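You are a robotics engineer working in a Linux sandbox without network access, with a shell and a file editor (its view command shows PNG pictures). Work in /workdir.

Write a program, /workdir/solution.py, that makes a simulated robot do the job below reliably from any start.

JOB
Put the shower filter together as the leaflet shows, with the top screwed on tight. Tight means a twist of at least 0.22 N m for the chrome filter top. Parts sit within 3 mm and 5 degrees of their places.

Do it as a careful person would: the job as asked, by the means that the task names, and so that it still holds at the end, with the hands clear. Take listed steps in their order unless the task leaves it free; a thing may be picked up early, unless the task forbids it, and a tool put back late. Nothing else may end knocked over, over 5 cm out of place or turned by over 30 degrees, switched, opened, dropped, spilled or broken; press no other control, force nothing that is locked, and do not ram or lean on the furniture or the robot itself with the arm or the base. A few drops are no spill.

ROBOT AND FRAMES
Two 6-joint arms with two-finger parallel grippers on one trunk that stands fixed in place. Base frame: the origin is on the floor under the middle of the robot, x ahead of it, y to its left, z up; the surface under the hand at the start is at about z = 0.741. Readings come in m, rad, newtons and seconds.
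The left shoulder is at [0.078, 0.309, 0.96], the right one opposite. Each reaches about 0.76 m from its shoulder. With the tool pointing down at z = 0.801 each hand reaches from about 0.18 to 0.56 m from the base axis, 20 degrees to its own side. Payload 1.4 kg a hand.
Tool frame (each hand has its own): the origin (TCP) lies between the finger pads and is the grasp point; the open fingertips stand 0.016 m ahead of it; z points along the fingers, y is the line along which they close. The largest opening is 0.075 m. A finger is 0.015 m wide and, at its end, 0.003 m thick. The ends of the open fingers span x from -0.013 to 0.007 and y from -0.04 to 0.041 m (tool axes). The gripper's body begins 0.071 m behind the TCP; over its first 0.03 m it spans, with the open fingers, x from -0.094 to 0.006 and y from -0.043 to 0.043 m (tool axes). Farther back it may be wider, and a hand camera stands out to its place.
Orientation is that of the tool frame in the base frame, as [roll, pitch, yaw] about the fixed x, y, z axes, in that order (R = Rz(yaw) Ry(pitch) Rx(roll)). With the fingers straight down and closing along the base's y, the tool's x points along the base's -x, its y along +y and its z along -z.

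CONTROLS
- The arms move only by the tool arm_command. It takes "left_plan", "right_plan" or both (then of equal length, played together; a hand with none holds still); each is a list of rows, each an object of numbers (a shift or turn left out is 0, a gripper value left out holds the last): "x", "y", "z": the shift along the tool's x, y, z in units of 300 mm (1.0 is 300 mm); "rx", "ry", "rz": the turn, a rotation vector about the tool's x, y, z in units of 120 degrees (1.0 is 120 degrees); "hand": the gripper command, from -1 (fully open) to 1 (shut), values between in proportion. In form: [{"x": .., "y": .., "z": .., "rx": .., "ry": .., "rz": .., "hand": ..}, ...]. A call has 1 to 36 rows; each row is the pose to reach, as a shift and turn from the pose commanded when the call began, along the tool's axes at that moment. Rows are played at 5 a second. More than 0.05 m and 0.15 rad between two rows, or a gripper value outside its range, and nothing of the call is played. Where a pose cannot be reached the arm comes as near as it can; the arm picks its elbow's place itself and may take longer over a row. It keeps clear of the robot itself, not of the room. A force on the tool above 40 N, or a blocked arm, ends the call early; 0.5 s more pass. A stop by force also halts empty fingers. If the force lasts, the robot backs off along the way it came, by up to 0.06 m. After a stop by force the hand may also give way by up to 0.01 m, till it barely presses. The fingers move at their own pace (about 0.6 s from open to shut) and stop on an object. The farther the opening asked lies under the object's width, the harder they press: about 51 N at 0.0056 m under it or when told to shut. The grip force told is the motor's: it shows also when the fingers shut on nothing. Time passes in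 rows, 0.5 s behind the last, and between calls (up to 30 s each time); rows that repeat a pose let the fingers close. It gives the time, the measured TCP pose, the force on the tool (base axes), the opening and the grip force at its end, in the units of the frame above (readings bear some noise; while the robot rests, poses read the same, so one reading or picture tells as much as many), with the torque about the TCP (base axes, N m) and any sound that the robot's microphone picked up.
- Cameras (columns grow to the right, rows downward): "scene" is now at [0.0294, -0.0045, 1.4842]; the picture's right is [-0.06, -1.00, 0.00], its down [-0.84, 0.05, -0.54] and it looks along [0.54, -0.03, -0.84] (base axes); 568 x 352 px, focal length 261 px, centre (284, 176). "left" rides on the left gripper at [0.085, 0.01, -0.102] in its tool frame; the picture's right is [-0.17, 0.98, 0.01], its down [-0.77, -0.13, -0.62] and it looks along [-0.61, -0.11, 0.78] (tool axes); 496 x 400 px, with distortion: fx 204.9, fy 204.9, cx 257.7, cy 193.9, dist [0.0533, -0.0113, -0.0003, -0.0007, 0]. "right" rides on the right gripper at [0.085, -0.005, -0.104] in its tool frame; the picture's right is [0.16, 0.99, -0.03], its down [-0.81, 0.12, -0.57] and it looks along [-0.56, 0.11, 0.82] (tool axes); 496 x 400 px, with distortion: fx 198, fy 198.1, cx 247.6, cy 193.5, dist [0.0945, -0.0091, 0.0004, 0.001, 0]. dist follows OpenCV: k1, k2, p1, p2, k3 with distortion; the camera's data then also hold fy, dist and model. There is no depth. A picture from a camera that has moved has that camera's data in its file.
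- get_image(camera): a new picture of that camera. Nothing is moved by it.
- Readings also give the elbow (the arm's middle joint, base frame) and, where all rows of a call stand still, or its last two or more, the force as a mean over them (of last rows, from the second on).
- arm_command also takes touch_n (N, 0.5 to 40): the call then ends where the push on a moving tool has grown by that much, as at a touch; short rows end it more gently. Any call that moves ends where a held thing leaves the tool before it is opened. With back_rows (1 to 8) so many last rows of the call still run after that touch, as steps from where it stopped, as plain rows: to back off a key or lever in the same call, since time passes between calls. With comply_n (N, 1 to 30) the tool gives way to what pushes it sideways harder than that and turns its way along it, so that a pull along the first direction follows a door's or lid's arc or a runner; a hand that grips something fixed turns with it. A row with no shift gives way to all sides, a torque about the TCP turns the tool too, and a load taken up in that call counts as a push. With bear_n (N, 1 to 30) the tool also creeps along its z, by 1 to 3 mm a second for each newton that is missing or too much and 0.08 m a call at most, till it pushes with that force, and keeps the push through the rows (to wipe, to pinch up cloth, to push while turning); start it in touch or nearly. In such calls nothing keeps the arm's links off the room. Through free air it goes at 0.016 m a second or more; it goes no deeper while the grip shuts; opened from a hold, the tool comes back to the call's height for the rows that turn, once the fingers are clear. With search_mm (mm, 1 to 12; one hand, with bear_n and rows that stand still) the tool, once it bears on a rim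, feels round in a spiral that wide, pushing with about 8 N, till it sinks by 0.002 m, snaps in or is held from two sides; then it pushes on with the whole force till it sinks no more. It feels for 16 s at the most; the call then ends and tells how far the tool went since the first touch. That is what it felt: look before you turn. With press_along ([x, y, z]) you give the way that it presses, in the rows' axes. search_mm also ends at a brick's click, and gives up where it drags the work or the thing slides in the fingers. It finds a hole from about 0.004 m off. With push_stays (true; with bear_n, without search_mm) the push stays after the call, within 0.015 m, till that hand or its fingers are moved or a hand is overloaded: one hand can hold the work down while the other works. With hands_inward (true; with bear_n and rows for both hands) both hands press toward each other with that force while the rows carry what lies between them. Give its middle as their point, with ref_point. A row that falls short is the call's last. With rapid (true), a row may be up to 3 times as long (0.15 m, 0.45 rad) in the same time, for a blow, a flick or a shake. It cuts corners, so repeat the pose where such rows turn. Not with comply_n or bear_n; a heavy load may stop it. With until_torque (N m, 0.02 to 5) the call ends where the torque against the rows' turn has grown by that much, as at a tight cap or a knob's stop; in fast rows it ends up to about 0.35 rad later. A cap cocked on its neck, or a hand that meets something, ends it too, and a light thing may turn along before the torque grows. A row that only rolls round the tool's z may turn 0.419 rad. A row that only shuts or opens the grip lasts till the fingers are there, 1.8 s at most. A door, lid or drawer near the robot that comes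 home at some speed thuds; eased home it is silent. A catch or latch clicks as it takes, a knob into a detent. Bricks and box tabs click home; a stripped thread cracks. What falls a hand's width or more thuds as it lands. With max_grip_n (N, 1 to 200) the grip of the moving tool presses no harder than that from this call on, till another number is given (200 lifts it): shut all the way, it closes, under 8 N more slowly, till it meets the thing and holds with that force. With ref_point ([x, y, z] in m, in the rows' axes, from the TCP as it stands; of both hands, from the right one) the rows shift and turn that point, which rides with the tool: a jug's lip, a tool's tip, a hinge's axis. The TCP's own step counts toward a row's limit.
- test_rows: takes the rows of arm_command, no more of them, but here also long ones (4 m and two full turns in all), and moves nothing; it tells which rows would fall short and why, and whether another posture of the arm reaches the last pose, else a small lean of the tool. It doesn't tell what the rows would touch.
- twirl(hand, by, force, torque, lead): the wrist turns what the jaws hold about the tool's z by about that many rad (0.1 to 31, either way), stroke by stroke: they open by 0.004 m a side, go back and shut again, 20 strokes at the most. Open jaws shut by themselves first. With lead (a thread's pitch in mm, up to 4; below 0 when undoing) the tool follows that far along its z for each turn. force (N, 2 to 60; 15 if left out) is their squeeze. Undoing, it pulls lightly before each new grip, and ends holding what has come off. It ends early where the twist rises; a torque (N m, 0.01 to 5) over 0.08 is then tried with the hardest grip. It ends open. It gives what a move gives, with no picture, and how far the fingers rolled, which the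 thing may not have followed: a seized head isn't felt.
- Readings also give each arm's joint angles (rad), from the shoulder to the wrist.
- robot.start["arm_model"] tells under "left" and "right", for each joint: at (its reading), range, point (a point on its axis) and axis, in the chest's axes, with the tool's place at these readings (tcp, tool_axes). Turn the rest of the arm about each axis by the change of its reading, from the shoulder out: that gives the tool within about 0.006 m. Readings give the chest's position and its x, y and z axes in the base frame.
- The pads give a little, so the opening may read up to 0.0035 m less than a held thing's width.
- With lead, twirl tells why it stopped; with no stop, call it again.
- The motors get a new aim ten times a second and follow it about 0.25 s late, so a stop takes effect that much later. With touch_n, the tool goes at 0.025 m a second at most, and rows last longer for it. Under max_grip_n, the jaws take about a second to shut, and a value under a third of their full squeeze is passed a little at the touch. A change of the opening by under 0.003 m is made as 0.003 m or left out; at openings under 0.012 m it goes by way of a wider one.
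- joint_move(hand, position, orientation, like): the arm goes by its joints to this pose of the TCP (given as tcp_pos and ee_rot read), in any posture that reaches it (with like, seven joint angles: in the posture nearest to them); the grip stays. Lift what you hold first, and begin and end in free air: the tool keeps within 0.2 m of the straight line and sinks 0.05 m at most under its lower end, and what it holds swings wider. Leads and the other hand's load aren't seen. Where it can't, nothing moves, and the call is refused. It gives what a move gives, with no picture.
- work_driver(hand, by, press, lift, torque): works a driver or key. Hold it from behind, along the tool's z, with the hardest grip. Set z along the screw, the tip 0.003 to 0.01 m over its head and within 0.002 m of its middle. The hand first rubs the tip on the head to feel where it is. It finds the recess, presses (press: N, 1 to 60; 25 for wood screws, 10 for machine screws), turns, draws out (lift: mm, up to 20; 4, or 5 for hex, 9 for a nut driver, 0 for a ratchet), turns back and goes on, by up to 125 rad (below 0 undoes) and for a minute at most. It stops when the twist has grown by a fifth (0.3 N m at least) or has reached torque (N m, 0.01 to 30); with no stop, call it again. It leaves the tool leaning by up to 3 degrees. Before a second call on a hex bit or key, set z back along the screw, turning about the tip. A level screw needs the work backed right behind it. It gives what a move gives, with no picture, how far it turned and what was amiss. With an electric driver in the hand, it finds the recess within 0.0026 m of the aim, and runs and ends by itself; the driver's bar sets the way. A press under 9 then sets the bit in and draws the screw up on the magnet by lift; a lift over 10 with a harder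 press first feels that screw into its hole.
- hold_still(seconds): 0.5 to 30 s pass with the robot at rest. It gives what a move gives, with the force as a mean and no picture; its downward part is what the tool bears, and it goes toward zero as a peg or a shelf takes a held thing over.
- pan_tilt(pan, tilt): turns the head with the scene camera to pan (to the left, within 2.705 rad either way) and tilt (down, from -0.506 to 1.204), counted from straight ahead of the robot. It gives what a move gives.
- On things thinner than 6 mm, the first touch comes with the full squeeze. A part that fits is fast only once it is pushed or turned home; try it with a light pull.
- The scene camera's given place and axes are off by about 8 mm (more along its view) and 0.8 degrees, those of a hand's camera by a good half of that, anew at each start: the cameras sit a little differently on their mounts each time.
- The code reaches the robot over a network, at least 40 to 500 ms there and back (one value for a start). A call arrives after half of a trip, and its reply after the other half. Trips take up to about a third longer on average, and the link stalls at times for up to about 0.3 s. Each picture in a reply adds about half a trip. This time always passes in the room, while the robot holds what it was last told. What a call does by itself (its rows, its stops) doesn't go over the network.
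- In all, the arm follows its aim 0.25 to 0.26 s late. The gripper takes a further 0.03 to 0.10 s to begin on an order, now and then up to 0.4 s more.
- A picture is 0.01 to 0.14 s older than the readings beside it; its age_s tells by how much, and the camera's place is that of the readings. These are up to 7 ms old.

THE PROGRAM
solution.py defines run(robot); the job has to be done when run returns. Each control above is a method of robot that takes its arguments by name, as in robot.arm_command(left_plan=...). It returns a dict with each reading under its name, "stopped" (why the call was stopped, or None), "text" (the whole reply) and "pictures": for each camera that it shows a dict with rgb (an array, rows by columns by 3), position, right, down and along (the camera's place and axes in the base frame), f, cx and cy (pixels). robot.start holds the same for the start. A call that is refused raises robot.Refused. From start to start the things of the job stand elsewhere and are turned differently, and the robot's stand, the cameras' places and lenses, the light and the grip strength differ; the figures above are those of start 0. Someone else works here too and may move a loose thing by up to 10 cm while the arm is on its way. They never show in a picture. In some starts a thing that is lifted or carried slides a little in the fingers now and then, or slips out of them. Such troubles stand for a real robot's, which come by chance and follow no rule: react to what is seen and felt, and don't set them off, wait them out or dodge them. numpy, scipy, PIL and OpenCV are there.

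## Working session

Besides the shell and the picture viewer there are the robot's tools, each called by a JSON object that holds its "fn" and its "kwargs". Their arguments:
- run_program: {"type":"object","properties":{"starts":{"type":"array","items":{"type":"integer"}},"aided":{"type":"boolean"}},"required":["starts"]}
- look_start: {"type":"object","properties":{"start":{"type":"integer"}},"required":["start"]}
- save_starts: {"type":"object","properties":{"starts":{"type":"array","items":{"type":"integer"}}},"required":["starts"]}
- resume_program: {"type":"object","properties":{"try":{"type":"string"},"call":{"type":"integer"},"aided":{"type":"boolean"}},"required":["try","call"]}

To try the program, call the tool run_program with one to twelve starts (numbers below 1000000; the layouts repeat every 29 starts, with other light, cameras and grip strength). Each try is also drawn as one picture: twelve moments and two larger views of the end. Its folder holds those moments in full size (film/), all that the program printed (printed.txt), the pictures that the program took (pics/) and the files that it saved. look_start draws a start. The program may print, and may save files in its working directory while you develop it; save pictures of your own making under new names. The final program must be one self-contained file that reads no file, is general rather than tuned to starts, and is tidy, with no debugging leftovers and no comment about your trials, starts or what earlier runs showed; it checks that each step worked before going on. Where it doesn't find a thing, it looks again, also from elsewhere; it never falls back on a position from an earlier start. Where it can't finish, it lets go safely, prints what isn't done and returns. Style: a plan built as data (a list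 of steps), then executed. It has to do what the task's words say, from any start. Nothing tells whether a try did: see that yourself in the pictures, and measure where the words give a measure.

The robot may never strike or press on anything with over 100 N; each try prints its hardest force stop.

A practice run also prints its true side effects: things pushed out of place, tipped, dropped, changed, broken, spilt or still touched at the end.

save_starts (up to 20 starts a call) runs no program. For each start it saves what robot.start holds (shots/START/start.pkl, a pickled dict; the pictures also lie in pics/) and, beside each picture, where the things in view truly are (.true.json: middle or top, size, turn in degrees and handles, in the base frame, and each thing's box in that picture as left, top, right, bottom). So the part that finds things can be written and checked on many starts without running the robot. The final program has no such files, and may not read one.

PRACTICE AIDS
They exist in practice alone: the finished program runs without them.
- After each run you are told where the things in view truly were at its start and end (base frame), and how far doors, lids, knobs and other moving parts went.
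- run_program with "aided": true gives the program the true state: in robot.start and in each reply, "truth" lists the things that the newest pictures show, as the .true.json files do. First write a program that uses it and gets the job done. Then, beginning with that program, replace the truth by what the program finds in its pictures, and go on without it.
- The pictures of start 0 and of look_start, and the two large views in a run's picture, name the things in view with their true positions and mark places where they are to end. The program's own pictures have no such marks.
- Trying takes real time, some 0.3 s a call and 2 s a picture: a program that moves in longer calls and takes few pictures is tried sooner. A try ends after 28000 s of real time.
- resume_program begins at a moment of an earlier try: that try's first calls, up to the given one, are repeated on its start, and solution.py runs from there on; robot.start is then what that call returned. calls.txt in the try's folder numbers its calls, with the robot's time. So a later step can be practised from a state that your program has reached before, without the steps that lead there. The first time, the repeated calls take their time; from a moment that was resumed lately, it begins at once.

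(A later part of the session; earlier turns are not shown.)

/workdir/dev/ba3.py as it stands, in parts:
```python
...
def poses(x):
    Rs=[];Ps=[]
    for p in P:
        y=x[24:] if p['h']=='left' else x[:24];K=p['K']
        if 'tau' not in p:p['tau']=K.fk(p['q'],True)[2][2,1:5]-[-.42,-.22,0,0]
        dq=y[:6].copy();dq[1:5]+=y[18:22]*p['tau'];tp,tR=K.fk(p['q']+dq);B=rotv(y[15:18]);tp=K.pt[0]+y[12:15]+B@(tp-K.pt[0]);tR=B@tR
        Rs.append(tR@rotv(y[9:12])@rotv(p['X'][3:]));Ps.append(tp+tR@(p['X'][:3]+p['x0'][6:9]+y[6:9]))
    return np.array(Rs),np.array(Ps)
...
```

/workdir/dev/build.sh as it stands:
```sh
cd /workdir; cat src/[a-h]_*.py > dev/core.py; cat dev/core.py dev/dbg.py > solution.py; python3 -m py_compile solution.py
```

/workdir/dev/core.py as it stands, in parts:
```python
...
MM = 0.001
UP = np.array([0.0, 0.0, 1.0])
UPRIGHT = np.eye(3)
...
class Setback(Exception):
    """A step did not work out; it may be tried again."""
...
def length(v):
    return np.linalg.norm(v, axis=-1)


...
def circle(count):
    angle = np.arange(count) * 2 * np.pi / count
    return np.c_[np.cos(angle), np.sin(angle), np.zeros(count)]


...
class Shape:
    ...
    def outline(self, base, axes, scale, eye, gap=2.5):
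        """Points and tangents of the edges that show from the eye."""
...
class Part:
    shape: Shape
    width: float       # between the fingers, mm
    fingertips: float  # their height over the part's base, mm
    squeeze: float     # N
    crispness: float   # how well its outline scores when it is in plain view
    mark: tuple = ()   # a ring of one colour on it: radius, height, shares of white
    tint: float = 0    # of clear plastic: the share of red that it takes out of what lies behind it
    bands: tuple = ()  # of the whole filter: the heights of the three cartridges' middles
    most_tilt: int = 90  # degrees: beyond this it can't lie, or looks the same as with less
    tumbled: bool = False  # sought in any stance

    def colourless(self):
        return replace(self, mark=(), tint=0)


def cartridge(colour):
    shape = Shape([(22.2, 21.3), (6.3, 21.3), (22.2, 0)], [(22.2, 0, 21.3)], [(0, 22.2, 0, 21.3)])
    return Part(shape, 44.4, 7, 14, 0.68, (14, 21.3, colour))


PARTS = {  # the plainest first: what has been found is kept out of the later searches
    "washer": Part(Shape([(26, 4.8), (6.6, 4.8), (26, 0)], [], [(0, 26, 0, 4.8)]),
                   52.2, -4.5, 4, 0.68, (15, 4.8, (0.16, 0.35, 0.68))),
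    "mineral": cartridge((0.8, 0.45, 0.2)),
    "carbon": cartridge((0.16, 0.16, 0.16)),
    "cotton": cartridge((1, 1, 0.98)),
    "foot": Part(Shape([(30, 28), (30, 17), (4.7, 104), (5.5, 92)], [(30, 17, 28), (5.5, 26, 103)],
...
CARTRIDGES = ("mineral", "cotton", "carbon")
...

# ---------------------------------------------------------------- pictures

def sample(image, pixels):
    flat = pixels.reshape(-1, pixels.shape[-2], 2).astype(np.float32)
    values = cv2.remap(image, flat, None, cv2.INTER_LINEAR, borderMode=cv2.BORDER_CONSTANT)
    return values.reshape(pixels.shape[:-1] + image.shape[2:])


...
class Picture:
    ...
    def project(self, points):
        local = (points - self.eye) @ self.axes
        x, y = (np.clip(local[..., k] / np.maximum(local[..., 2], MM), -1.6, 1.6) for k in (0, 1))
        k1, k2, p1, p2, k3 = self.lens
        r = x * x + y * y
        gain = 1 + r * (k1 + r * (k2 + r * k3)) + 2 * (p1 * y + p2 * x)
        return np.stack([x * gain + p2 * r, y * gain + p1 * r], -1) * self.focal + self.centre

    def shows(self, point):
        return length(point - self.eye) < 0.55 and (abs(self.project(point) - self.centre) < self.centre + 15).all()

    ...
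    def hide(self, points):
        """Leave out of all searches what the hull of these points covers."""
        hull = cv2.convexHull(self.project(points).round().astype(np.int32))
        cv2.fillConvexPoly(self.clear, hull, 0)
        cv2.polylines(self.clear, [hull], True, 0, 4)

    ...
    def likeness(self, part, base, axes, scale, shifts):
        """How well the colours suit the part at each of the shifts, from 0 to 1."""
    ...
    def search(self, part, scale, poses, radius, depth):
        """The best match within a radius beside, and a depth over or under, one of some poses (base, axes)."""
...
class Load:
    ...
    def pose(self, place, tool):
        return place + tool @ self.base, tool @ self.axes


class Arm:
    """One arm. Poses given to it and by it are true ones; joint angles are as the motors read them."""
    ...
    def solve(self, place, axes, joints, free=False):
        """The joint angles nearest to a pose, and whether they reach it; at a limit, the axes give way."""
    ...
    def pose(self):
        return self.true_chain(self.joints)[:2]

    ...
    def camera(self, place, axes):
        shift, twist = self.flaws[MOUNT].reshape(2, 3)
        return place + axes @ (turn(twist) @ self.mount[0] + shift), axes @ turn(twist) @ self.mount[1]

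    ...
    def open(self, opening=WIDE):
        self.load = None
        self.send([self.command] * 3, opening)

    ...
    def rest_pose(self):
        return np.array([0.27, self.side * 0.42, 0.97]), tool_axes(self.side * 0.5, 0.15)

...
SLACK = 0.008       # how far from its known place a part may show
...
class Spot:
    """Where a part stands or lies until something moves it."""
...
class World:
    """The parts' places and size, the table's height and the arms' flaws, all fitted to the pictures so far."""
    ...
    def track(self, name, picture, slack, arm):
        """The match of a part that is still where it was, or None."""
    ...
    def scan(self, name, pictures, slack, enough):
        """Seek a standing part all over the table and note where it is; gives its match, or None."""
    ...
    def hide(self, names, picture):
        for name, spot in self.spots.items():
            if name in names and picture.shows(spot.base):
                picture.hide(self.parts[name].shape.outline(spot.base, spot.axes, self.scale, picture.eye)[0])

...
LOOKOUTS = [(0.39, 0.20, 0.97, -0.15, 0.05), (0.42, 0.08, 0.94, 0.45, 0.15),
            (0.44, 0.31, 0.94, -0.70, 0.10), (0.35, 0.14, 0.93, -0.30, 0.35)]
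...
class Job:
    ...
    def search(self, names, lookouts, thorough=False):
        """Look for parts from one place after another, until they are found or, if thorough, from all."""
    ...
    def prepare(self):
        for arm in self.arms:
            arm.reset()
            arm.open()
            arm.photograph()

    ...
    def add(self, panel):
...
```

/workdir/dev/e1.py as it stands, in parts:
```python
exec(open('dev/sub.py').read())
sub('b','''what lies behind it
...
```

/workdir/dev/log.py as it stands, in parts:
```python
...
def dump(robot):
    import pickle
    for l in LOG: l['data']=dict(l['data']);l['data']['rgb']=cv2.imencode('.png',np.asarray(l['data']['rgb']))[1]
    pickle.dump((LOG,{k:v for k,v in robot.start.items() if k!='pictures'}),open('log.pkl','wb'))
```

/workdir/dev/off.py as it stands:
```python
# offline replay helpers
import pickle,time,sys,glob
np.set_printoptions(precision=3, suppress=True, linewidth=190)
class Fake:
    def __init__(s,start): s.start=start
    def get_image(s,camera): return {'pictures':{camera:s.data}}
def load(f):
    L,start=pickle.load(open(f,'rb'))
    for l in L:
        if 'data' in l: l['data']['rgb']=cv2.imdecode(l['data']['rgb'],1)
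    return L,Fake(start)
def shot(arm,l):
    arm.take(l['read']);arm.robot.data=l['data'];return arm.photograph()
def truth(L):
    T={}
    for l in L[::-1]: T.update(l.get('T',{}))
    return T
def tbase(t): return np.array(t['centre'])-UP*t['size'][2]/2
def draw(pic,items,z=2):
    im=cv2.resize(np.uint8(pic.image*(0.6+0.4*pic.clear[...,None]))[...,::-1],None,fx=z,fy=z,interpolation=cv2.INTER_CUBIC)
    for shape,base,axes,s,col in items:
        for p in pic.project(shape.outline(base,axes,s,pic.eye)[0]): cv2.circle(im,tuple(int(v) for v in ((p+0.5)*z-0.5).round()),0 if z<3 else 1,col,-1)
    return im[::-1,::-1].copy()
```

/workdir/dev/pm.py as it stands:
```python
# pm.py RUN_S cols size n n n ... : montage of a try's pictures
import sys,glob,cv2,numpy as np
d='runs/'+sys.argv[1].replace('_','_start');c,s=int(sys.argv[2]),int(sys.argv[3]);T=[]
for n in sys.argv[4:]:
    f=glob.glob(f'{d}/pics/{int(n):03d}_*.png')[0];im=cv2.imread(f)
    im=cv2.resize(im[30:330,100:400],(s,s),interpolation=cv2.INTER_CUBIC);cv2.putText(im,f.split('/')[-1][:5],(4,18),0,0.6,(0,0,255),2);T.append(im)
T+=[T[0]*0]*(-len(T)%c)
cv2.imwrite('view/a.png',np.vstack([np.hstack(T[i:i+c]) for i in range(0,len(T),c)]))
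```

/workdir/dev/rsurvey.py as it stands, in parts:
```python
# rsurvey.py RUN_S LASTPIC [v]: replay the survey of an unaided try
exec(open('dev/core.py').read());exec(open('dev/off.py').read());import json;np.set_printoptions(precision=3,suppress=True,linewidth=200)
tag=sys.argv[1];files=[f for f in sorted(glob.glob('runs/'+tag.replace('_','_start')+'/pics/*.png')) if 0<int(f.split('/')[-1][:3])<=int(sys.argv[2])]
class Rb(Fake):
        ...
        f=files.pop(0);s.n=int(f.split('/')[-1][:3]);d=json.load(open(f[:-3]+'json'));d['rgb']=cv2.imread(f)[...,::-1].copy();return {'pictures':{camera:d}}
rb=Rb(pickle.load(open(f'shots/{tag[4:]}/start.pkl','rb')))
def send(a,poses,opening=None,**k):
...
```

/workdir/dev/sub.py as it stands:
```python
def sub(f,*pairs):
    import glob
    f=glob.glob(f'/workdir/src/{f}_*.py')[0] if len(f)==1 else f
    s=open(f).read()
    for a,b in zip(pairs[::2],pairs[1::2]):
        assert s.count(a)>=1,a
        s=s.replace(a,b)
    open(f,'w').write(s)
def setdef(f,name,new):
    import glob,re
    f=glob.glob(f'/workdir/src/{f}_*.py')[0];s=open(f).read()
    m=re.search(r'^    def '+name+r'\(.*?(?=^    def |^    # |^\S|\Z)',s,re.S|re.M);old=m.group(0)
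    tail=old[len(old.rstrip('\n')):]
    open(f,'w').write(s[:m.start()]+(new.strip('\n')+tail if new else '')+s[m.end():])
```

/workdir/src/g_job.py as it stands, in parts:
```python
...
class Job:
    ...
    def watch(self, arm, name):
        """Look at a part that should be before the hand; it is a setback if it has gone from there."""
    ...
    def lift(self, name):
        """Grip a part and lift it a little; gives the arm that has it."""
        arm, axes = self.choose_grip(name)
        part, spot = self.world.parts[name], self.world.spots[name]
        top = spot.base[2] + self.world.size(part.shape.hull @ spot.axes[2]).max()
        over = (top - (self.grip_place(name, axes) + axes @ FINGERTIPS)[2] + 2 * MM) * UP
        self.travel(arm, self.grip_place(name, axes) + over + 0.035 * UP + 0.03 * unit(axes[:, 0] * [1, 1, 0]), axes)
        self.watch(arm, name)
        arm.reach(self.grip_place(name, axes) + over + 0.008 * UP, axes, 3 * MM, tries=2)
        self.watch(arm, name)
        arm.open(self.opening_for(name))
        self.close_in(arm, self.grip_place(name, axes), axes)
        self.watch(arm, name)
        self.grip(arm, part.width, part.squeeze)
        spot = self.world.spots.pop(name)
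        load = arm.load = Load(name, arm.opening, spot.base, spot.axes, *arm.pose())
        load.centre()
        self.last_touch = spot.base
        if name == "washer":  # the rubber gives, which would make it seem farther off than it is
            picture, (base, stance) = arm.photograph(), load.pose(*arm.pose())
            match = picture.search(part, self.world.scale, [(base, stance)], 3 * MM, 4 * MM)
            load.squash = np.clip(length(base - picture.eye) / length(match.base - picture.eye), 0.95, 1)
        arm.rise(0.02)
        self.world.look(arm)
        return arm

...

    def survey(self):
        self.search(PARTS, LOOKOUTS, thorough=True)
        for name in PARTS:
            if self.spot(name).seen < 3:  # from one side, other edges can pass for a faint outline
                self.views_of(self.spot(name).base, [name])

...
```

```bash
cd /workdir && export OMP_NUM_THREADS=1 && head -c 700 shots/2058/pics/000_scene.true.json; echo; cat > dev/colstat.py <<'E'
# colstat.py RUN_S ... : colours of the cartridges in the survey's pictures
exec(open('dev/core.py').read());exec(open('dev/off.py').read());import json,os
def send(a,poses,opening=None,**k):
    for p in poses[::3]+poses[-1:]: a.joints=a.solve(*p,a.joints)[0]
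    a.command=poses[-1]
    if opening: a.opening=opening
Arm.send=send;Arm.reset=lambda a:send(a,[a.rest_pose()])
class Rb(Fake):
    Refused=OSError;n=0
    def pan_tilt(s,**k): pass
    def get_image(s,camera):
        while camera not in files[0]: files.pop(0)
        f=files.pop(0);s.f=f;d=json.load(open(f[:-3]+'json'));d['rgb']=cv2.imread(f)[...,::-1].copy();return {'pictures':{camera:d}}
_l=World.look
def look(w,arm,wanted=()):
    r=_l(w,arm,wanted);P.append((arm,arm.joints,r[1].clear.copy(),r[1],rb.f));return r
World.look=look
for tag in sys.argv[1:]:
    files=[f for f in sorted(glob.glob('runs/'+tag.replace('_','_start')+'/pics/*.png')) if 0<int(f.split('/')[-1][:3])];P=[]
    rb=Rb(pickle.load(open(f'shots/{tag[4:]}/start.pkl','rb')));j=Job(rb);j.prepare();j.search(PARTS,LOOKOUTS,thorough=True)
    T=json.load(open(f'shots/{tag[4:]}/pics/000_scene.true.json'));T=T if isinstance(T,list) else T['things']
    out=[]
    for arm,q,clear,p,f in P:
        arm.joints=q;arm.play*=0;p.eye,p.axes=arm.camera(*arm.pose());p.clear=clear
        for n in CARTRIDGES:
            t=[t for t in T if n in t['name']][0];b=tbase(t)
            if not p.shows(b): continue
            m=p.search(PARTS[n].colourless(),j.world.scale,[(b,UPRIGHT)],0.015,0.008)
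            if m.merit>0.6 and m.shown>0.6: out.append(dict(name=n,file=f,eye=p.eye,cam=p.axes,white=p.white,base=m.base,axes=m.axes,scale=j.world.scale,merit=m.merit,clear=np.packbits(clear>0)))
    pickle.dump(out,open(f'dev/col/{tag}.pkl','wb'));print(tag,len(out),flush=True)
E
mkdir -p dev/col; TAGS=$(ls runs | grep -E '^(052|053|056)_' | sed 's/start//'); time python3 dev/colstat.py 056_2058
```

```text
{"time_s": 0.0, "things": [{"name": "chrome filter foot", "centre": [0.496, -0.134, 0.792], "size": [0.059, 0.059, 0.102], "yaw": 134.0, "tilt": 0, "foot_top_z": [0.741, 0.844], "box": [280, 160, 295, 183]}, {"name": "blue sealing washer", "centre": [0.419, -0.253, 0.757], "size": [0.051, 0.051, 0.005], "yaw": -65.0, "tilt": 0, "foot_top_z": [0.754, 0.759], "box": [316, 180, 330, 193]}, {"name": "mineral cartridge", "centre": [0.604, 0.048, 0.758], "size": [0.044, 0.044, 0.021], "yaw": -3.0, "tilt": 0, "foot_top_z": [0.747, 0.768], "box": [233, 155, 245, 166]}, {"name": "cotton cartridge", "centre": [0.586, 0.118, 0.758], "size": [0.044, 0.044, 0.021], "yaw": 16.0, "tilt": 0, "foot_top_z": [
056_2058 17
real	0m36.814s
user	0m36.701s
sys	0m0.380s
```

```bash
cd /workdir && export OMP_NUM_THREADS=1 && ls runs | grep -E '^(052|053|056)_' | sed 's/start//' | grep -v 2058 | xargs -P2 -n3 python3 dev/colstat.py 2>&1 | tr '\n' ' '
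```

```text
052_1015 17 052_1018 12 052_1016 16 052_1019 10 052_1017 16 052_1021 18 052_1020 17 052_1024 10 052_1022 13 052_1037 13 052_1023 15 052_1038 14 053_1025 17 053_1028 10 053_1033 14 053_1026 13 053_1034 13 053_1027 19 053_1035 13 053_1040 15 053_1036 17 053_1041 19 053_1039 14 053_1043 19 056_2030 15 056_2040 16 056_2042 17 056_2033 12 056_2044 12 056_2037 12 056_2056 16 056_2045 18 056_2057 17 056_2046 14 056_2047 13 
```

```bash
cd /workdir && export OMP_NUM_THREADS=1 && cat > dev/colan.py <<'E'
exec(open('dev/core.py').read());exec(open('dev/off.py').read());import json;np.set_printoptions(precision=2)
R={n:[] for n in CARTRIDGES};L={(a,b):[] for a in CARTRIDGES for b in CARTRIDGES}
for f in sorted(glob.glob('dev/col/*.pkl')):
    for o in pickle.load(open(f,'rb')):
        d=json.load(open(o['file'][:-3]+'json'));d['rgb']=cv2.imread(o['file'])[...,::-1].copy();p=Picture(d);own=p.white;p.eye,p.axes,p.white=o['eye'],o['cam'],o['white']
        p.clear=np.unpackbits(o['clear'])[:400*496].reshape(400,496).astype(np.float32)
        def ring(r,z):
            px=p.project(o['base']+(r*circle(20)+z*UP)@o['axes'].T*o['scale']*MM);c=sample(p.clear,px)>0.9
            return np.median(sample(p.image,px)[c],0) if c.any() else np.full(3,np.nan)
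        a,b=ring(14,21.3),ring(40,10)
        R[o['name']].append([(a/p.white).mean(),(a/own).mean(),(a/b).mean(),a.mean(),p.white.mean(),own.mean()])
        for n in CARTRIDGES: L[o['name'],n].append(p.likeness(PARTS[n],o['base'],o['axes'],o['scale'],np.zeros((1,3)))[0])
for n,r in R.items(): print(n,len(r));print(np.nanpercentile(r,[0,2,10,50,90,98,100],axis=0).T)
for k,v in L.items(): print(k,np.percentile(v,[0,2,10,50,90,98,100]))
E
python3 dev/colan.py
```

```text
mineral 189
[[  0.48   0.5    0.55   0.65   0.78   0.86   0.94]
 [  0.47   0.49   0.56   0.63   0.72   0.77   0.85]
 [  0.64   0.66   0.71   0.8    0.9    0.95   1.02]
 [ 82.73 105.69 113.85 136.27 164.22 179.91 185.69]
 [138.6  139.22 183.5  208.21 239.81 251.65 252.52]
 [149.66 174.38 187.13 216.37 243.46 254.56 254.95]]
cotton 174
[[  0.84   0.87   0.94   1.08   1.28   1.59   1.84]
 [  0.84   0.9    0.95   1.05   1.16   1.24   1.36]
 [  1.01   1.05   1.12   1.31   1.51   1.58   1.8 ]
 [163.2  190.73 200.59 227.13 251.1  254.6  254.84]
 [139.22 139.9  183.62 208.21 239.61 251.37 252.52]
 [159.   177.61 188.04 215.43 243.27 249.89 254.78]]
carbon 170
[[  0.13   0.17   0.19   0.25   0.32   0.38   0.41]
 [  0.13   0.16   0.19   0.24   0.29   0.32   0.35]
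 [  0.2    0.22   0.25   0.3    0.35   0.39   0.46]
 [ 23.83  30.67  39.6   51.    67.42  77.13  81.75]
 [139.22 139.78 183.56 209.78 239.79 251.6  252.52]
 [165.07 176.2  189.39 216.06 243.96 254.34 254.83]]
('mineral', 'mineral') [0.79 0.92 0.97 1.   1.   1.   1.  ]
('mineral', 'cotton') [0.   0.   0.   0.   0.39 0.65 0.74]
('mineral', 'carbon') [0.   0.   0.   0.   0.   0.02 0.09]
('cotton', 'mineral') [0.   0.   0.   0.   0.   0.   0.02]
('cotton', 'cotton') [0.78 0.98 1.   1.   1.   1.   1.  ]
('cotton', 'carbon') [0. 0. 0. 0. 0. 0. 0.]
('carbon', 'mineral') [0.   0.   0.   0.   0.02 0.06 0.1 ]
('carbon', 'cotton') [0.   0.   0.   0.   0.56 0.93 0.99]
('carbon', 'carbon') [0.54 0.79 0.97 1.   1.   1.   1.  ]
```

```bash
cd /workdir && cat dev/dbg.py | cut -c1-260; ls runs/047_start12; cat dev/tp.py | cut -c1-260
```

```text
# ================= development only
import time;T0=time.time();LOG=[];TR=open('trace.txt','w');S={}
np.set_printoptions(precision=1, suppress=True, linewidth=200)
def tr(*a): print(' '.join(' '.join(map(str,(S['spy'].n,)+a)).replace('[ ','[').split()).replace('[ ','[').replace(' ]',']'),file=TR,flush=True)
class Spy:
    def __init__(s,robot): s.r=robot;s.last=robot.start;s.T={};s.fresh=set();s.note(robot.start);s.n=0
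    def note(s,r):
        if 'truth' in r: s.fresh=set()
        for t in r.get('truth',[]):
            for k in ('foot','washer','mineral','cotton','carbon','shell','top','leaflet','blue cartridge tray','green filter tray'):
                if k in t['name']:
                    o=s.T.get(k);s.T[k]=t;s.fresh.add(k);j=S.get('job')
                    if o and j and k in j.world.spots and any(j.world.spots[k] is x.spot for v in j.world.views for x in v[2].values()) and not(k in j.levels) and (length(np.subtract(o['centre'],t['centre']))>0.008 or abs(o['tilt']-t['tilt'])>8): tr('  MOVED',
    def __getattr__(s,n):
        a=getattr(s.r,n)
        if n in('start','Refused'): return a
        def f(**k):
            s.n+=1;r=a(**k)
            if n=='get_image':
                s.note(r);d=dict(r['pictures'][k['camera']]);d['rgb']=cv2.imencode('.png',np.asarray(d['rgb']))[1]
                LOG.append(dict(n=s.n,cam=k['camera'],data=d,T=dict(s.T),seen=set(s.fresh),read={k:v for k,v in s.last.items() if k not in('pictures','text','truth','arm_model')}))
            elif 'clock' in r:
                s.last=r
                for l in r['text'].split('\n'):
                    if not l.startswith(('stops so','left_','right_','clock','chest','head','left joints','right joints')): tr('  >',l[:220])
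            return r
        return f
def wrap(cls,name,after=None,before=None):
    old=getattr(cls,name)
    def new(self,*a,**k):
        if before: before(self,*a,**k)
        r=old(self,*a,**k)
        if after: after(self,r,*a,**k)
        return r
    setattr(cls,name,new)
def pname(part):
    c=[k for k,v in PARTS.items() if v.shape is part.shape]
    return c[0] if c else 'stack'
def on_fit(p,m,part,scale,leads,*a):
    if S.get('off'): return
    LOG[-1].setdefault('fits',[]).append(dict(name=pname(part),px=p.project(part.shape.outline(m.base,m.axes,scale,p.eye)[0]),merit=m.merit,shown=m.shown,base=m.base,axes=m.axes,eye=p.eye,cam=p.axes,scale=scale,white=p.white))
wrap(Picture,'best_fit',on_fit)
def fits(only=None): return ' '.join('%s%d'%(f['name'][:3],f['merit']*100) for f in LOG[-1].get('fits',[]) if not only or f['name'] in only)
def rel(w,arm):
    T=S['spy'].T;o=''
    if arm.load:
        b,ax=arm.load.pose(*arm.pose());n=arm.load.name;o=' L%s op%.1f'%(arm.load.base*1000,arm.opening*1000)+(' q%.3f'%arm.load.squash if n=='washer' else '')+' t%.1f'%np.degrees(length(levelling(ax[:,2])))
        if n in T: o+='/T%s'%T[n]['tilt']
        if 'foot' in w.spots:
            e=b-w.spots['foot'].base
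            if length(e[:2])<0.03:
                o+=' est %s'%(e*1000)
                if {n,'foot'}<=S['spy'].fresh: o+=' true %s ft%s'%(np.r_[np.subtract(T[n]['centre'],T['foot']['centre'])[:2],T[n]['centre'][2]-T[n]['size'][2]/2-T['foot']['foot_top_z'][0]]*1000,T['foot']['tilt'])
    return o
def on_look(w,r,arm,wanted=()): S.get('quiet') or tr('   look',arm.hand[0],fits(list(wanted)+['stack']*('foot' in wanted)+([arm.load.name,'stack'] if arm.load else [])),'s%.3f'%w.scale,rel(w,arm))
wrap(World,'look',on_look)
wrap(Arm,'reach',lambda a,r,*x,**k:tr('   reach',r*1000,a.trim*1000))
wrap(Arm,'shut',lambda a,r,*x:tr('   shut %.1f'%(a.opening*1000),S['spy'].last[a.hand+'_finger_force']))
wrap(Arm,'roll',lambda a,r,*x,**k:tr('   q6 %.2f lag %.0f tq %.2f'%(a.joints[5],a.lag()[5]*1000,a.twist()),(a.pose()[0]-x[0])*1000,S['spy'].last[a.hand+'_wrist_force'],'%.1f'%(a.opening*1000)))
wrap(Arm,'rise',lambda a,r,h:tr('   rise',(a.pose()[0]-S['p0'])*1000),lambda a,h:S.update(p0=a.pose()[0]))
wrap(World,'check_load',before=lambda w,arm,p:LOG[-1].update(load=(arm.load.name,arm.load.base,arm.load.axes)))
for _n in ('lift','put','align','lower','inspect','stroke','hold_cup','wrench','recover'): wrap(Job,_n,before=lambda j,*a,_n=_n:tr(' ',_n,*[x for x in a if isinstance(x,str)]))
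def on_id(w,r,name,place,pics):
    T=S['spy'].T.get(name);m=r[1];tr('  ident',name,place[:2]*1000,len(pics),'m%d'%(r[0]*100),*([m.base*1000,'t%d'%np.degrees(tilt_of(m.axes))] if m else []),*(['T',np.array(T['centre'])*1000,'t%d'%T['tilt']] if T else []))
    S['off']=0;LOG[-1]['ident']=(name,place,[(p.eye,p.axes,p.white,np.packbits(p.clear>0)) for p in pics],w.table,w.scale,{k:(s.base,s.axes) for k,s in w.spots.items()},dict(S['job'].levels))
wrap(World,'identify',on_id,lambda *a:S.update(off=1))
wrap(Job,'thread',lambda j,r,arm:tr('  threaded',r))
wrap(Job,'gap',lambda j,r,arm,level:(S.update(quiet=0),tr('   gap',' '.join('%s%d'%(f['name'][:3],f['merit']*100) for l in LOG[-2:] for f in l.get('fits',[]) if f['name'] in(arm.load.name,'foot','stack')),'see',(j.world.size(level)*UP-r)*1000,rel(j.world,arm))
def tsay(*names):
    T=S['spy'].T
    return ' '.join('%s%s t%s y%s'%(n[:3],np.r_[np.subtract(T[n]['centre'],T['foot']['centre'] if n!='foot' else 0)[:2],T[n]['foot_top_z'][0]-(T['foot']['foot_top_z'][0] if n!='foot' else 0)]*1000,T[n]['tilt'],T[n]['yaw']) for n in names if n in T and 'foot' i
wrap(Job,'level_seen',lambda j,r,name,e:tr('  level',name,r,'seat',j.seat(name),tsay(name,'foot')))
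wrap(Job,'stroke',lambda j,r:tr('  stroked',r,tsay('top','foot')))
LAGS=[]
def on_send(a,r,poses,*x,**k):
    q=a.joints;Q=[]
    for p in poses[::-1]: q=a.solve(*p,q,free=True)[0];Q.append(q)
    LAGS.append((S['spy'].n,a.hand,np.array(Q[::-1]),a.joints,a.levers(a.joints),a.load and a.load.name))
wrap(Arm,'send',on_send)
_carry=carry_out
def save(job):
    import pickle,copy
    rb=job.robot;bf=job.before;job.before=None;job.robot=job.left.robot=job.right.robot=None
    def plain(o,memo={}):
        if isinstance(o,(Job,Arm,World,Spot,Sighting,Load,Part,Shape)):
            if id(o) not in ids: ids[id(o)]=None;ids[id(o)]=(type(o).__name__,plain(vars(o)))
            return ('@',id(o))
        if isinstance(o,dict): return {k:plain(v) for k,v in o.items()}
        if isinstance(o,(list,tuple)): return type(o)(plain(v) for v in o)
        return o
    ids={};root=plain(job);S.setdefault('states',{})[S['spy'].n]=pickle.dumps((root,ids));job.robot=job.left.robot=job.right.robot=rb;job.before=bf
def carry_out(job,what,*a):
    tr('STEP',what,'clock %.0f'%S['spy'].last['clock'],'real %.0f'%(time.time()-T0));S['job']=job;save(job);return _carry(job,what,*a)
_init=Setback.__init__
Setback.__init__=lambda s,*a:(_init(s,*a),S.update(quiet=0),tr('  SETBACK',*a,tsay(*[n for n in PARTS if n in a[0]])))[0]
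_run=run
def resumed(robot):
    import pickle,base64,zlib
    root,ids=pickle.loads(zlib.decompress(base64.b64decode(STATE)));made={}
    def build(o):
        if isinstance(o,tuple) and len(o)==2 and isinstance(o[0],str) and o[0]=='@':
            if o[1] not in made:
                c,d=ids[o[1]];made[o[1]]=x=object.__new__(globals()[c]);vars(x).update(build(d))
            return made[o[1]]
        if isinstance(o,dict): return {k:build(v) for k,v in o.items()}
        if isinstance(o,(list,tuple)): return type(o)(build(v) for v in o)
        return o
    job=S['job']=build(root);job.robot=job.left.robot=job.right.robot=robot;robot.n=FROM
    for x in made.values():
        if isinstance(x,Spot) and not hasattr(x,'axes'): x.axes=UPRIGHT
    job.world.parts=dict(PARTS);job.setbacks=0;job.before=job.last_touch=None;S['states']={}
    if job.levels: job.note_level('washer',job.levels['washer'])
    exec(PATCH,{**globals(),'job':job})
    for step in PLAN[FIRST:LAST]:
        if not carry_out(job,*step): print('not done');return
def run(robot):
    import pickle,time
    S['spy']=robot=Spy(robot);t=time.time()
    try: (resumed if 'STATE' in globals() else _run)(robot)
    finally:
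        tr('END',tsay(*PARTS),'scale %.3f'%S['job'].world.scale,'true %.3f'%(robot.T['foot']['size'][2]/.104) if 'foot' in robot.T else '','real %.0f cpu %.0f'%(time.time()-t,time.process_time()))
        pickle.dump((LOG,{k:v for k,v in robot.start.items() if k!='pictures'}),open('log.pkl','wb'));pickle.dump(S['states'],open('states.pkl','wb'));pickle.dump(LAGS,open('lags.pkl','wb'));TR.close()
calls.txt
film
film.png
lags.pkl
log.pkl
pics
printed.txt
solution.py
states.pkl
trace.txt
# tp.py run first last : measured and commanded TCP
exec(open('dev/core.py').read());exec(open('dev/off.py').read());np.set_printoptions(precision=1)
r='runs/'+sys.argv[1].replace('_','_start');rb=Fake(pickle.load(open('runs/028_start8/log.pkl','rb'))[1]);A={h:Arm(rb,h) for h in('left','right')}
for n,h,Q,q,lev,ld in pickle.load(open(r+'/lags.pkl','rb')):
    if int(sys.argv[2])<=n<=int(sys.argv[3]):
        a=A[h];p,R=a.chain(q)[:2];c,Rc=a.chain(Q[-1])[:2];print(n,h[0],len(Q),'at',p*1000,'cmd',(c-p)*1000,'z',R[:2,2]*57.3,'lag',((Q[-1]-q)*1000).round().astype(int),'q6 %.2f'%q[5])
```

```bash
cd /workdir && export OMP_NUM_THREADS=1 && cat > dev/colan2.py <<'E'
exec(open('dev/core.py').read());exec(open('dev/off.py').read());import re;np.set_printoptions(precision=2)
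NEW={'cotton':cartridge((1.4,1.4,1.37)),'carbon':cartridge((.2,.2,.2))};R={}
for f in sorted(glob.glob('runs/04[4-7]*/log.pkl')+glob.glob('runs/055*/log.pkl')):
    L,_=pickle.load(open(f,'rb'));tr=open(f[:-7]+'trace.txt').read()
    lv={int(m[1]):(m[2],float(m[3])) for m in re.finditer(r'(\d+) level (cotton|carbon) ([\d.]+)',tr)}
    for l in L:
        items=[(ft['name'],'fit',ft,ft['base']) for ft in l.get('fits',[]) if ft['name'] in NEW and ft['merit']>0.55 and l.get('load',[0])[0]!=ft['name'] and length(ft['eye']-ft['base'])>0.16 and ft['base'][2]<0.77]
        if l['n'] in lv:
            ft=[ft for ft in l['fits'] if ft['name']=='stack'][0];items.append((lv[l['n']][0],'rod',ft,ft['base']+lv[l['n']][1]*ft['scale']*MM*ft['axes'][:,2]))
        if not items: continue
        l['data']['rgb']=cv2.imdecode(l['data']['rgb'],1);p=Picture(l['data'])
        for n,k,ft,b in items:
            if ft['shown']<0.95 and k=='fit': continue
            p.eye,p.axes,p.white=ft['eye'],ft['cam'],ft['white']
            br=np.median(sample(p.image,p.project(b+(14*circle(20)+21.3*UP)@ft['axes'].T*ft['scale']*MM))/p.white)
            R.setdefault((n,k),[]).append([br]+[p.likeness(P[m],b,ft['axes'],ft['scale'],np.zeros((1,3)))[0] for m in NEW for P in(PARTS,NEW)])
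for k,r in R.items(): print(k,len(r),'rows: brightness, cotton old/new, carbon old/new');print(np.percentile(r,[0,2,10,50,90,98,100],axis=0).T)
E
python3 dev/colan2.py
```

```text
('carbon', 'fit') 545 rows: brightness, cotton old/new, carbon old/new
[[0.03 0.09 0.19 0.27 0.34 0.37 0.4 ]
 [0.   0.   0.   0.06 0.74 0.93 0.99]
 [0.   0.   0.   0.   0.   0.02 0.2 ]
 [0.57 0.8  0.94 1.   1.   1.   1.  ]
 [0.8  0.96 1.   1.   1.   1.   1.  ]]
('cotton', 'fit') 462 rows: brightness, cotton old/new, carbon old/new
[[0.32 0.73 0.95 1.12 1.3  1.39 1.48]
 [0.43 1.   1.   1.   1.   1.   1.  ]
 [0.   0.99 1.   1.   1.   1.   1.  ]
 [0.   0.   0.   0.   0.   0.   0.97]
 [0.   0.   0.   0.   0.   0.   1.  ]]
('cotton', 'rod') 30 rows: brightness, cotton old/new, carbon old/new
[[0.76 0.82 0.9  1.02 1.17 1.22 1.25]
 [0.9  0.9  0.97 1.   1.   1.   1.  ]
 [0.9  0.9  0.9  0.98 1.   1.   1.  ]
 [0.   0.   0.   0.   0.1  0.1  0.1 ]
 [0.   0.   0.   0.05 0.1  0.1  0.1 ]]
('carbon', 'rod') 30 rows: brightness, cotton old/new, carbon old/new
[[0.13 0.14 0.16 0.19 0.25 0.26 0.27]
 [0.   0.   0.   0.06 0.15 0.18 0.19]
 [0.   0.   0.   0.   0.01 0.08 0.09]
 [0.9  0.9  0.96 1.   1.   1.   1.  ]
 [0.93 0.94 0.98 1.   1.   1.   1.  ]]
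```

```bash
cd /workdir && grep -n -i -E "stop|force" runs/056_start2045/calls.txt | head; cat runs/056_start2045/printed.txt | cut -c1-200; ls runs/056_start2045/pics | grep png | sed -n 12,50p | tr '\n' ' '
```

```text
put in the washer: something is in the way of the right fingers
put in the washer: stopped in row 2 (right hand): the force on the tool passed its limit at 40 N (the readings are from after the stop); the commanded pose is now the measured one
put on the top: the top is no longer where it was
The filter is together and its top is tight.
028_right.png 030_right.png 033_right.png 036_scene.png 039_right.png 042_right.png 050_right.png 056_right.png 059_right.png 069_right.png 072_scene.png 074_right.png 078_right.png 088_right.png 092_right.png 101_right.png 105_right.png 111_right.png 116_right.png 118_right.png 122_right.png 123_left.png 125_right.png 126_left.png 129_right.png 130_left.png 132_right.png 133_left.png 135_right.png 136_left.png 148_right.png 150_scene.png 152_left.png 155_left.png 160_left.png 165_left.png 169_left.png 170_right.png 172_left.png 
```

```bash
cd /workdir && export OMP_NUM_THREADS=1 && sed -i "s/^            R.setdefault((n,k)/            if n=='cotton' and br<0.7: print(f,l['n'],k,'%.2f'%br,'m%.2f'%ft['merit'],b,l['T']['cotton']['centre'])\n&/" dev/colan2.py && python3 dev/colan2.py | grep runs; python3 dev/pm.py 056_2045 4 360 74 78 88 92 101 105 111 116; sed -n 70,118p runs/056_start2045/calls.txt | tr '\n' ';'
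```

```text
runs/044_start20/log.pkl 192 fit 0.62 m0.72 [0.47 0.24 0.75] [0.475, 0.244, 0.761]
runs/046_start4/log.pkl 158 fit 0.46 m0.76 [0.38 0.36 0.75] [0.386, 0.363, 0.763]
runs/046_start4/log.pkl 162 fit 0.32 m0.69 [0.38 0.36 0.75] [0.386, 0.363, 0.763]
runs/046_start7/log.pkl 190 fit 0.67 m0.65 [0.49 0.2  0.75] [0.503, 0.203, 0.76]
runs/046_start8/log.pkl 205 fit 0.70 m0.67 [0.55 0.09 0.75] [0.557, 0.095, 0.751]
runs/047_start17/log.pkl 200 fit 0.59 m0.73 [0.51 0.26 0.75] [0.523, 0.257, 0.759]
70 158.6 s arm_command;71 159.8 s arm_command;72 160.1 s get_image;73 162.0 s arm_command;74 163.5 s arm_command;75 164.9 s arm_command;76 166.2 s arm_command;77 167.4 s arm_command;78 169.2 s arm_command;79 172.8 s arm_command;80 173.1 s get_image;81 175.6 s arm_command;82 176.8 s arm_command;83 177.1 s get_image;84 179.1 s arm_command;85 180.5 s arm_command;86 181.8 s arm_command;87 183.1 s arm_command;88 184.2 s arm_command;89 184.5 s get_image;90 187.7 s arm_command;91 188.9 s arm_command;92 190.2 s arm_command;93 190.5 s get_image;94 192.9 s arm_command;95 193.2 s get_image;96 198.2 s arm_command;97 202.8 s arm_command;98 203.1 s get_image;99 203.8 s get_image;100 206.4 s arm_command;101 206.7 s get_image;102 207.4 s get_image;103 210.2 s arm_command;104 210.5 s get_image;105 211.2 s get_image;106 214.1 s arm_command;107 214.5 s get_image;108 215.2 s get_image;109 217.9 s arm_command;110 218.2 s get_image;111 218.9 s get_image;112 221.0 s arm_command;113 222.6 s arm_command;114 224.2 s arm_command;115 225.8 s arm_command;116 227.5 s arm_command;117 228.7 s arm_command;118 230.3 s arm_command;
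```

View /workdir/view/a.png

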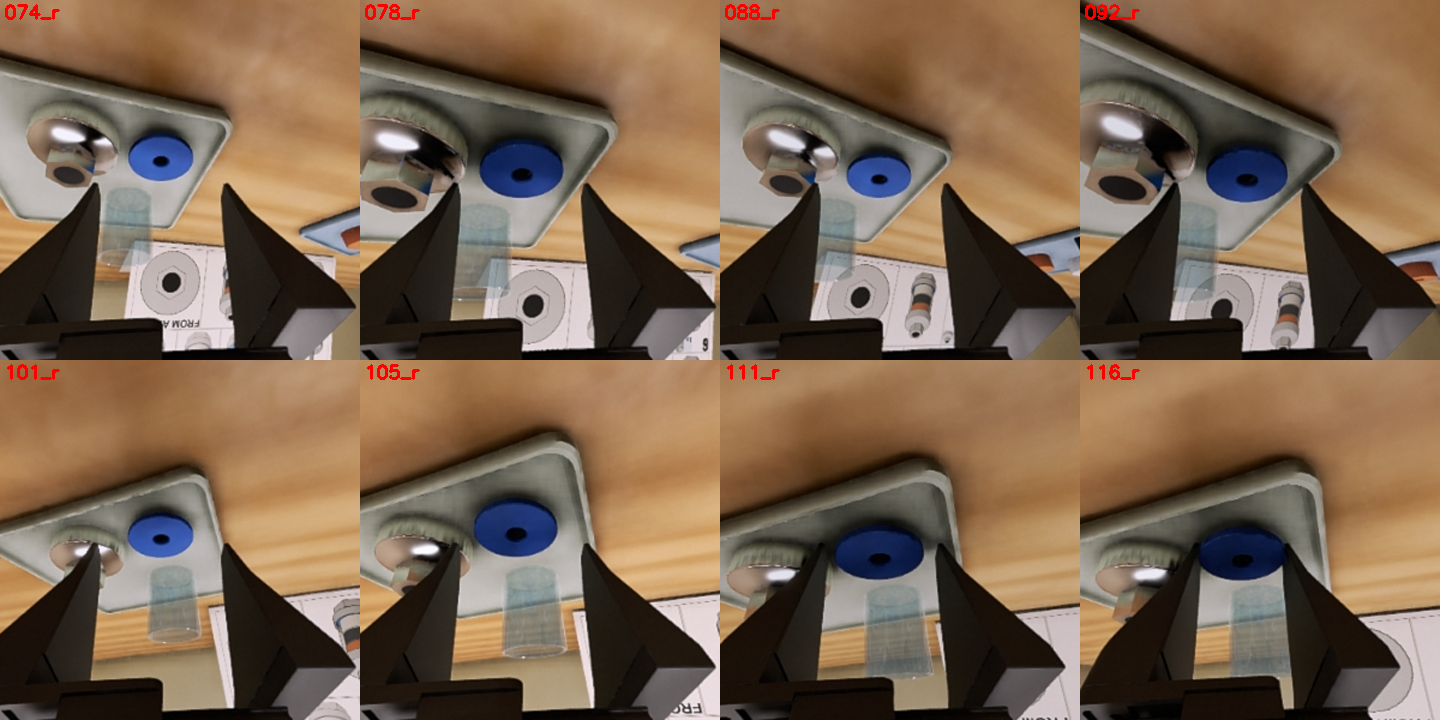

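```bash
cd /workdir && export OMP_NUM_THREADS=1 && python3 - <<'E'
exec(open('dev/core.py').read());exec(open('dev/off.py').read())
T=[]
for r,ns in (('046_start4',(158,162)),('047_start17',(200,))):
    L,_=pickle.load(open(f'runs/{r}/log.pkl','rb'))
    for l in L:
        if l['n'] in ns:
            T.append(cv2.imdecode(l['data']['rgb'],1)[...,::-1]);ft=[f for f in l['fits'] if f['name']=='cotton'][0];print(l['n'],length(ft['base']-l['read'][l['cam']+'_tcp_pos']),ft['white'],ft['merit'])
cv2.imwrite('view/a.png',np.hstack(T))
E
```

```text
158 0.04529413563733698 [218.12  229.399 220.598] 0.7630517073703049
162 0.02625159217341254 [218.12  229.399 220.598] 0.6946548771453825
200 0.024990212374878803 [252.21  253.069 243.706] 0.7324377749270403
```

View /workdir/view/a.png

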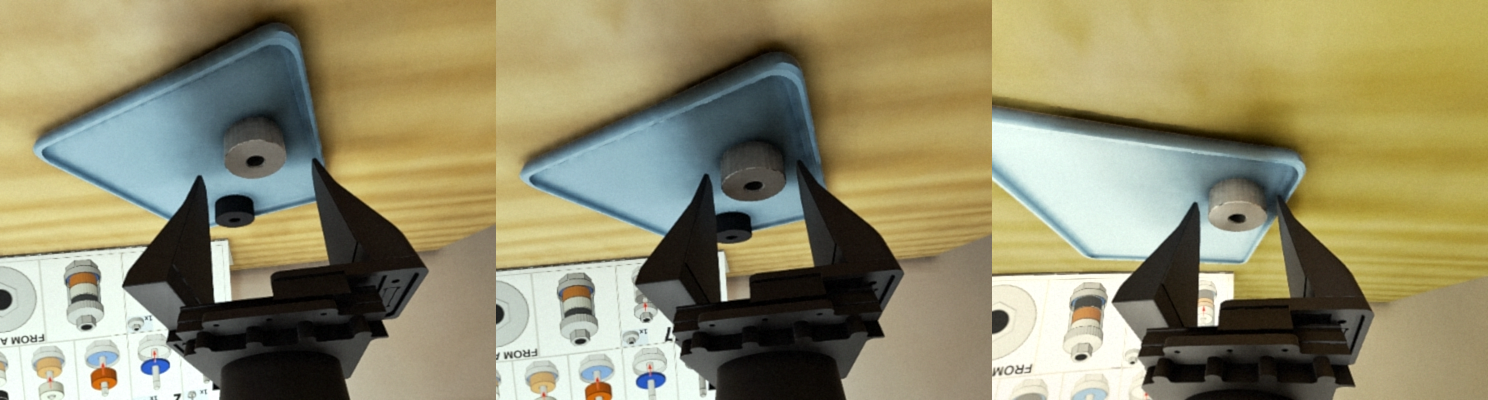

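```bash
cd /workdir && export OMP_NUM_THREADS=1 && python3 - <<'E'
exec(open('dev/sub.py').read())
sub('b','cartridge((0.16, 0.16, 0.16))','cartridge((0.2, 0.2, 0.2))','cartridge((1, 1, 0.98))','cartridge((1.4, 1.4, 1.37))','radius, height, shares of white',"radius, height, shares of the room's white")
E
sh dev/build.sh; cat > dev/tneigh.py <<'E'
exec(open('dev/core.py').read());exec(open('dev/off.py').read());import re;np.set_printoptions(precision=3)
for f in sys.argv[1:]:
    L,rb=load(f);tr=open(f[:-7]+'trace.txt').read();A={h:Arm(rb,h) for h in('left','right')}
    for h in A: shot(A[h],[l for l in L if l['cam']==h][0])
    done=set()
    for m in re.finditer(r'(\d+) lift (\w+)',tr):
        name=m[2];done.add(name)
        l=next((l for l in L if l['n']>int(m[1]) and l['cam'] in A),None)
        if not l or not l.get('fits'): continue
        a=A[l['cam']];p=shot(a,l);ft=l['fits'][0];p.eye,p.axes=ft['eye'],ft['cam'];w=World(tuple(A.values()));w.scale=ft['scale'];T=l['T'];w.table=L[3]['T']['foot']['foot_top_z'][0]
        own=[x for x in l['fits'] if x['name']==name and x['merit']>0.5]
        if not own or T[name]['tilt']>5: continue
        off=own[0]['base']-tbase(T[name]);w.table+=off[2]
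        for n in PARTS:
            if n in T and (n not in done or n in(name,'foot')): w.spots[n]=Spot(tbase(T[n])+off,UPRIGHT,0,1)
        for n,part in PARTS.items():
            if n not in w.spots: continue
            b=w.spots[n].base;mt=w.track(n,p,SLACK,a)
            if not mt and n not in done:
                mt=w.scan(n,[p],SLACK,0.5)
                print(f[5:-8],l['n'],name,n,'none' if not mt else '%s merit %.2f off %.0f shown %.2f'%('FALSE' if length(mt.base-b)>0.02 else 'true',mt.merit,length(mt.base-b)*1000,mt.shown),flush=True);w.spots[n]=Spot(b,UPRIGHT,0,1);mt=None
            if mt: p.hide(part.shape.outline(mt.base,mt.axes,w.scale,p.eye)[0])
E
time (ls runs/04[4-7]*/log.pkl runs/055*/log.pkl | xargs -P2 -n4 python3 dev/tneigh.py > dev/tneigh.txt); grep -c none dev/tneigh.txt; grep -v none dev/tneigh.txt
```

```text
290
044_start26 29 foot top FALSE merit 0.50 off 233 shown 1.00
044_start27 29 foot top FALSE merit 0.50 off 141 shown 0.86
044_start28 29 foot top FALSE merit 0.52 off 154 shown 1.00
046_start2 29 foot top FALSE merit 0.58 off 316 shown 1.00
046_start5 100 mineral top FALSE merit 0.56 off 174 shown 1.00
046_start9 29 foot cotton FALSE merit 0.53 off 268 shown 1.00
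047_start14 36 foot shell FALSE merit 0.80 off 302 shown 0.67
047_start12 29 foot cotton FALSE merit 0.50 off 154 shown 1.00
047_start12 200 mineral shell FALSE merit 0.72 off 371 shown 0.59
055_start1041 29 foot top FALSE merit 0.52 off 229 shown 1.00
055_start1041 55 washer cotton FALSE merit 0.54 off 505 shown 0.80
real	3m54.253s
user	6m44.674s
sys	0m5.921s
```

```bash
cd /workdir && export OMP_NUM_THREADS=1 && python3 - <<'E'
exec(open('dev/sub.py').read())
setdef('g','watch','''    def watch(self, arm, name, others=()):
        """Look at a part that should be before the hand; it is a setback if it has gone, or others have moved."""
        spots = self.world.spots
        before = {each: spots[each].base for each in (name, *others)}
        seen, picture = self.world.look(arm, before)
        if name not in seen:
            self.last_touch = spots.pop(name).base
        for each, base in before.items():
            if each not in spots or length(spots[each].base - base) > 0.015:
                raise Setback(f"the {each} is no longer where it was")
        return picture
''')
sub('g','''[1, 1, 0]), axes)
        self.watch(arm, name)
''','''[1, 1, 0]), axes)
        self.watch(arm, name, [other for other in self.world.spots if other != "foot"])
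''','''    def survey(self):
''','''    def survey(self):
        self.world.spots.clear()  # one part taken for another would keep that one from being found
''')
E
sh dev/build.sh; grep -n -A14 "def watch" src/g_job.py; python3 dev/replay.py 056_2045 80 2>&1 | tail -8; python3 dev/rsurvey.py 056_2058 34 | grep -v scan | cut -c1-250
```

```text
131:    def watch(self, arm, name, others=()):
132-        """Look at a part that should be before the hand; it is a setback if it has gone, or others have moved."""
133-        spots = self.world.spots
134-        before = {each: spots[each].base for each in (name, *others)}
135-        seen, picture = self.world.look(arm, before)
136-        if name not in seen:
137-            self.last_touch = spots.pop(name).base
138-        for each, base in before.items():
139-            if each not in spots or length(spots[each].base - base) > 0.015:
140-                raise Setback(f"the {each} is no longer where it was")
141-        return picture
142-
143-    # handling one part
144-
145-    def holder(self, name):

During handling of the above exception, another exception occurred:

Traceback (most recent call last):
  File "/workdir/dev/replay.py", line 28, in <module>
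    finally: T+=[T[0]*0]*(-len(T)%4);cv2.imwrite(f'view/{tag}.png',np.vstack([np.hstack(T[i:i+4]) for i in range(0,len(T),4)]))
                 ~^^^
IndexError: list index out of range
12 left white [212.584 216.07  172.577] scale 1.008 table 0.740 *carbon[ 0.503 -0.006  0.747] *cotton[0.597 0.104 0.747] *foot[ 0.506 -0.16   0.74 ]
15 left white [212.584 216.07  172.577] scale 0.982 table 0.741 *carbon[0.487 0.002 0.747] *cotton[0.581 0.107 0.747] foot[ 0.486 -0.147  0.741]
18 left white [212.584 216.07  172.577] scale 0.987 table 0.741 carbon[0.488 0.004 0.747] *cotton[0.582 0.11  0.747] foot[ 0.487 -0.145  0.741] *mineral[0.6   0.038 0.747]
21 left white [212.584 216.07  172.577] scale 0.981 table 0.741 *carbon[0.485 0.003 0.747] *cotton[0.579 0.109 0.747] *foot[ 0.486 -0.147  0.741] *mineral[0.597 0.037 0.747] *shell[ 0.478 -0.244  0.747]
25 right white [249.921 244.968 225.332] scale 0.981 table 0.741 *carbon[0.496 0.015 0.748] cotton[0.588 0.124 0.748] *foot[ 0.5   -0.132  0.741] mineral[0.607 0.053 0.748] *shell[ 0.507 -0.253  0.748] *washer[ 0.423 -0.253  0.755] *top[ 0.526 -0.346
28 right white [249.921 244.968 225.332] scale 0.976 table 0.741 *carbon[0.496 0.016 0.748] *cotton[0.588 0.123 0.748] *foot[ 0.499 -0.131  0.742] *mineral[0.606 0.052 0.748] *shell[ 0.505 -0.252  0.748] *washer[ 0.421 -0.251  0.755] *top[ 0.522 -0.3
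31 right white [249.921 244.968 225.332] scale 0.976 table 0.742 carbon[0.496 0.015 0.748] cotton[0.588 0.122 0.748] *foot[ 0.498 -0.132  0.742] mineral[0.606 0.051 0.748] *shell[ 0.505 -0.253  0.748] *washer[ 0.42  -0.251  0.755] *top[ 0.521 -0.345 
33 right white [249.921 244.968 225.332] scale 0.975 table 0.742 *carbon[0.496 0.015 0.748] cotton[0.587 0.122 0.748] *foot[ 0.498 -0.132  0.742] *mineral[0.606 0.051 0.748] *shell[ 0.505 -0.253  0.748] *washer[ 0.421 -0.252  0.755] *top[ 0.522 -0.34
stop at 33 scene
```

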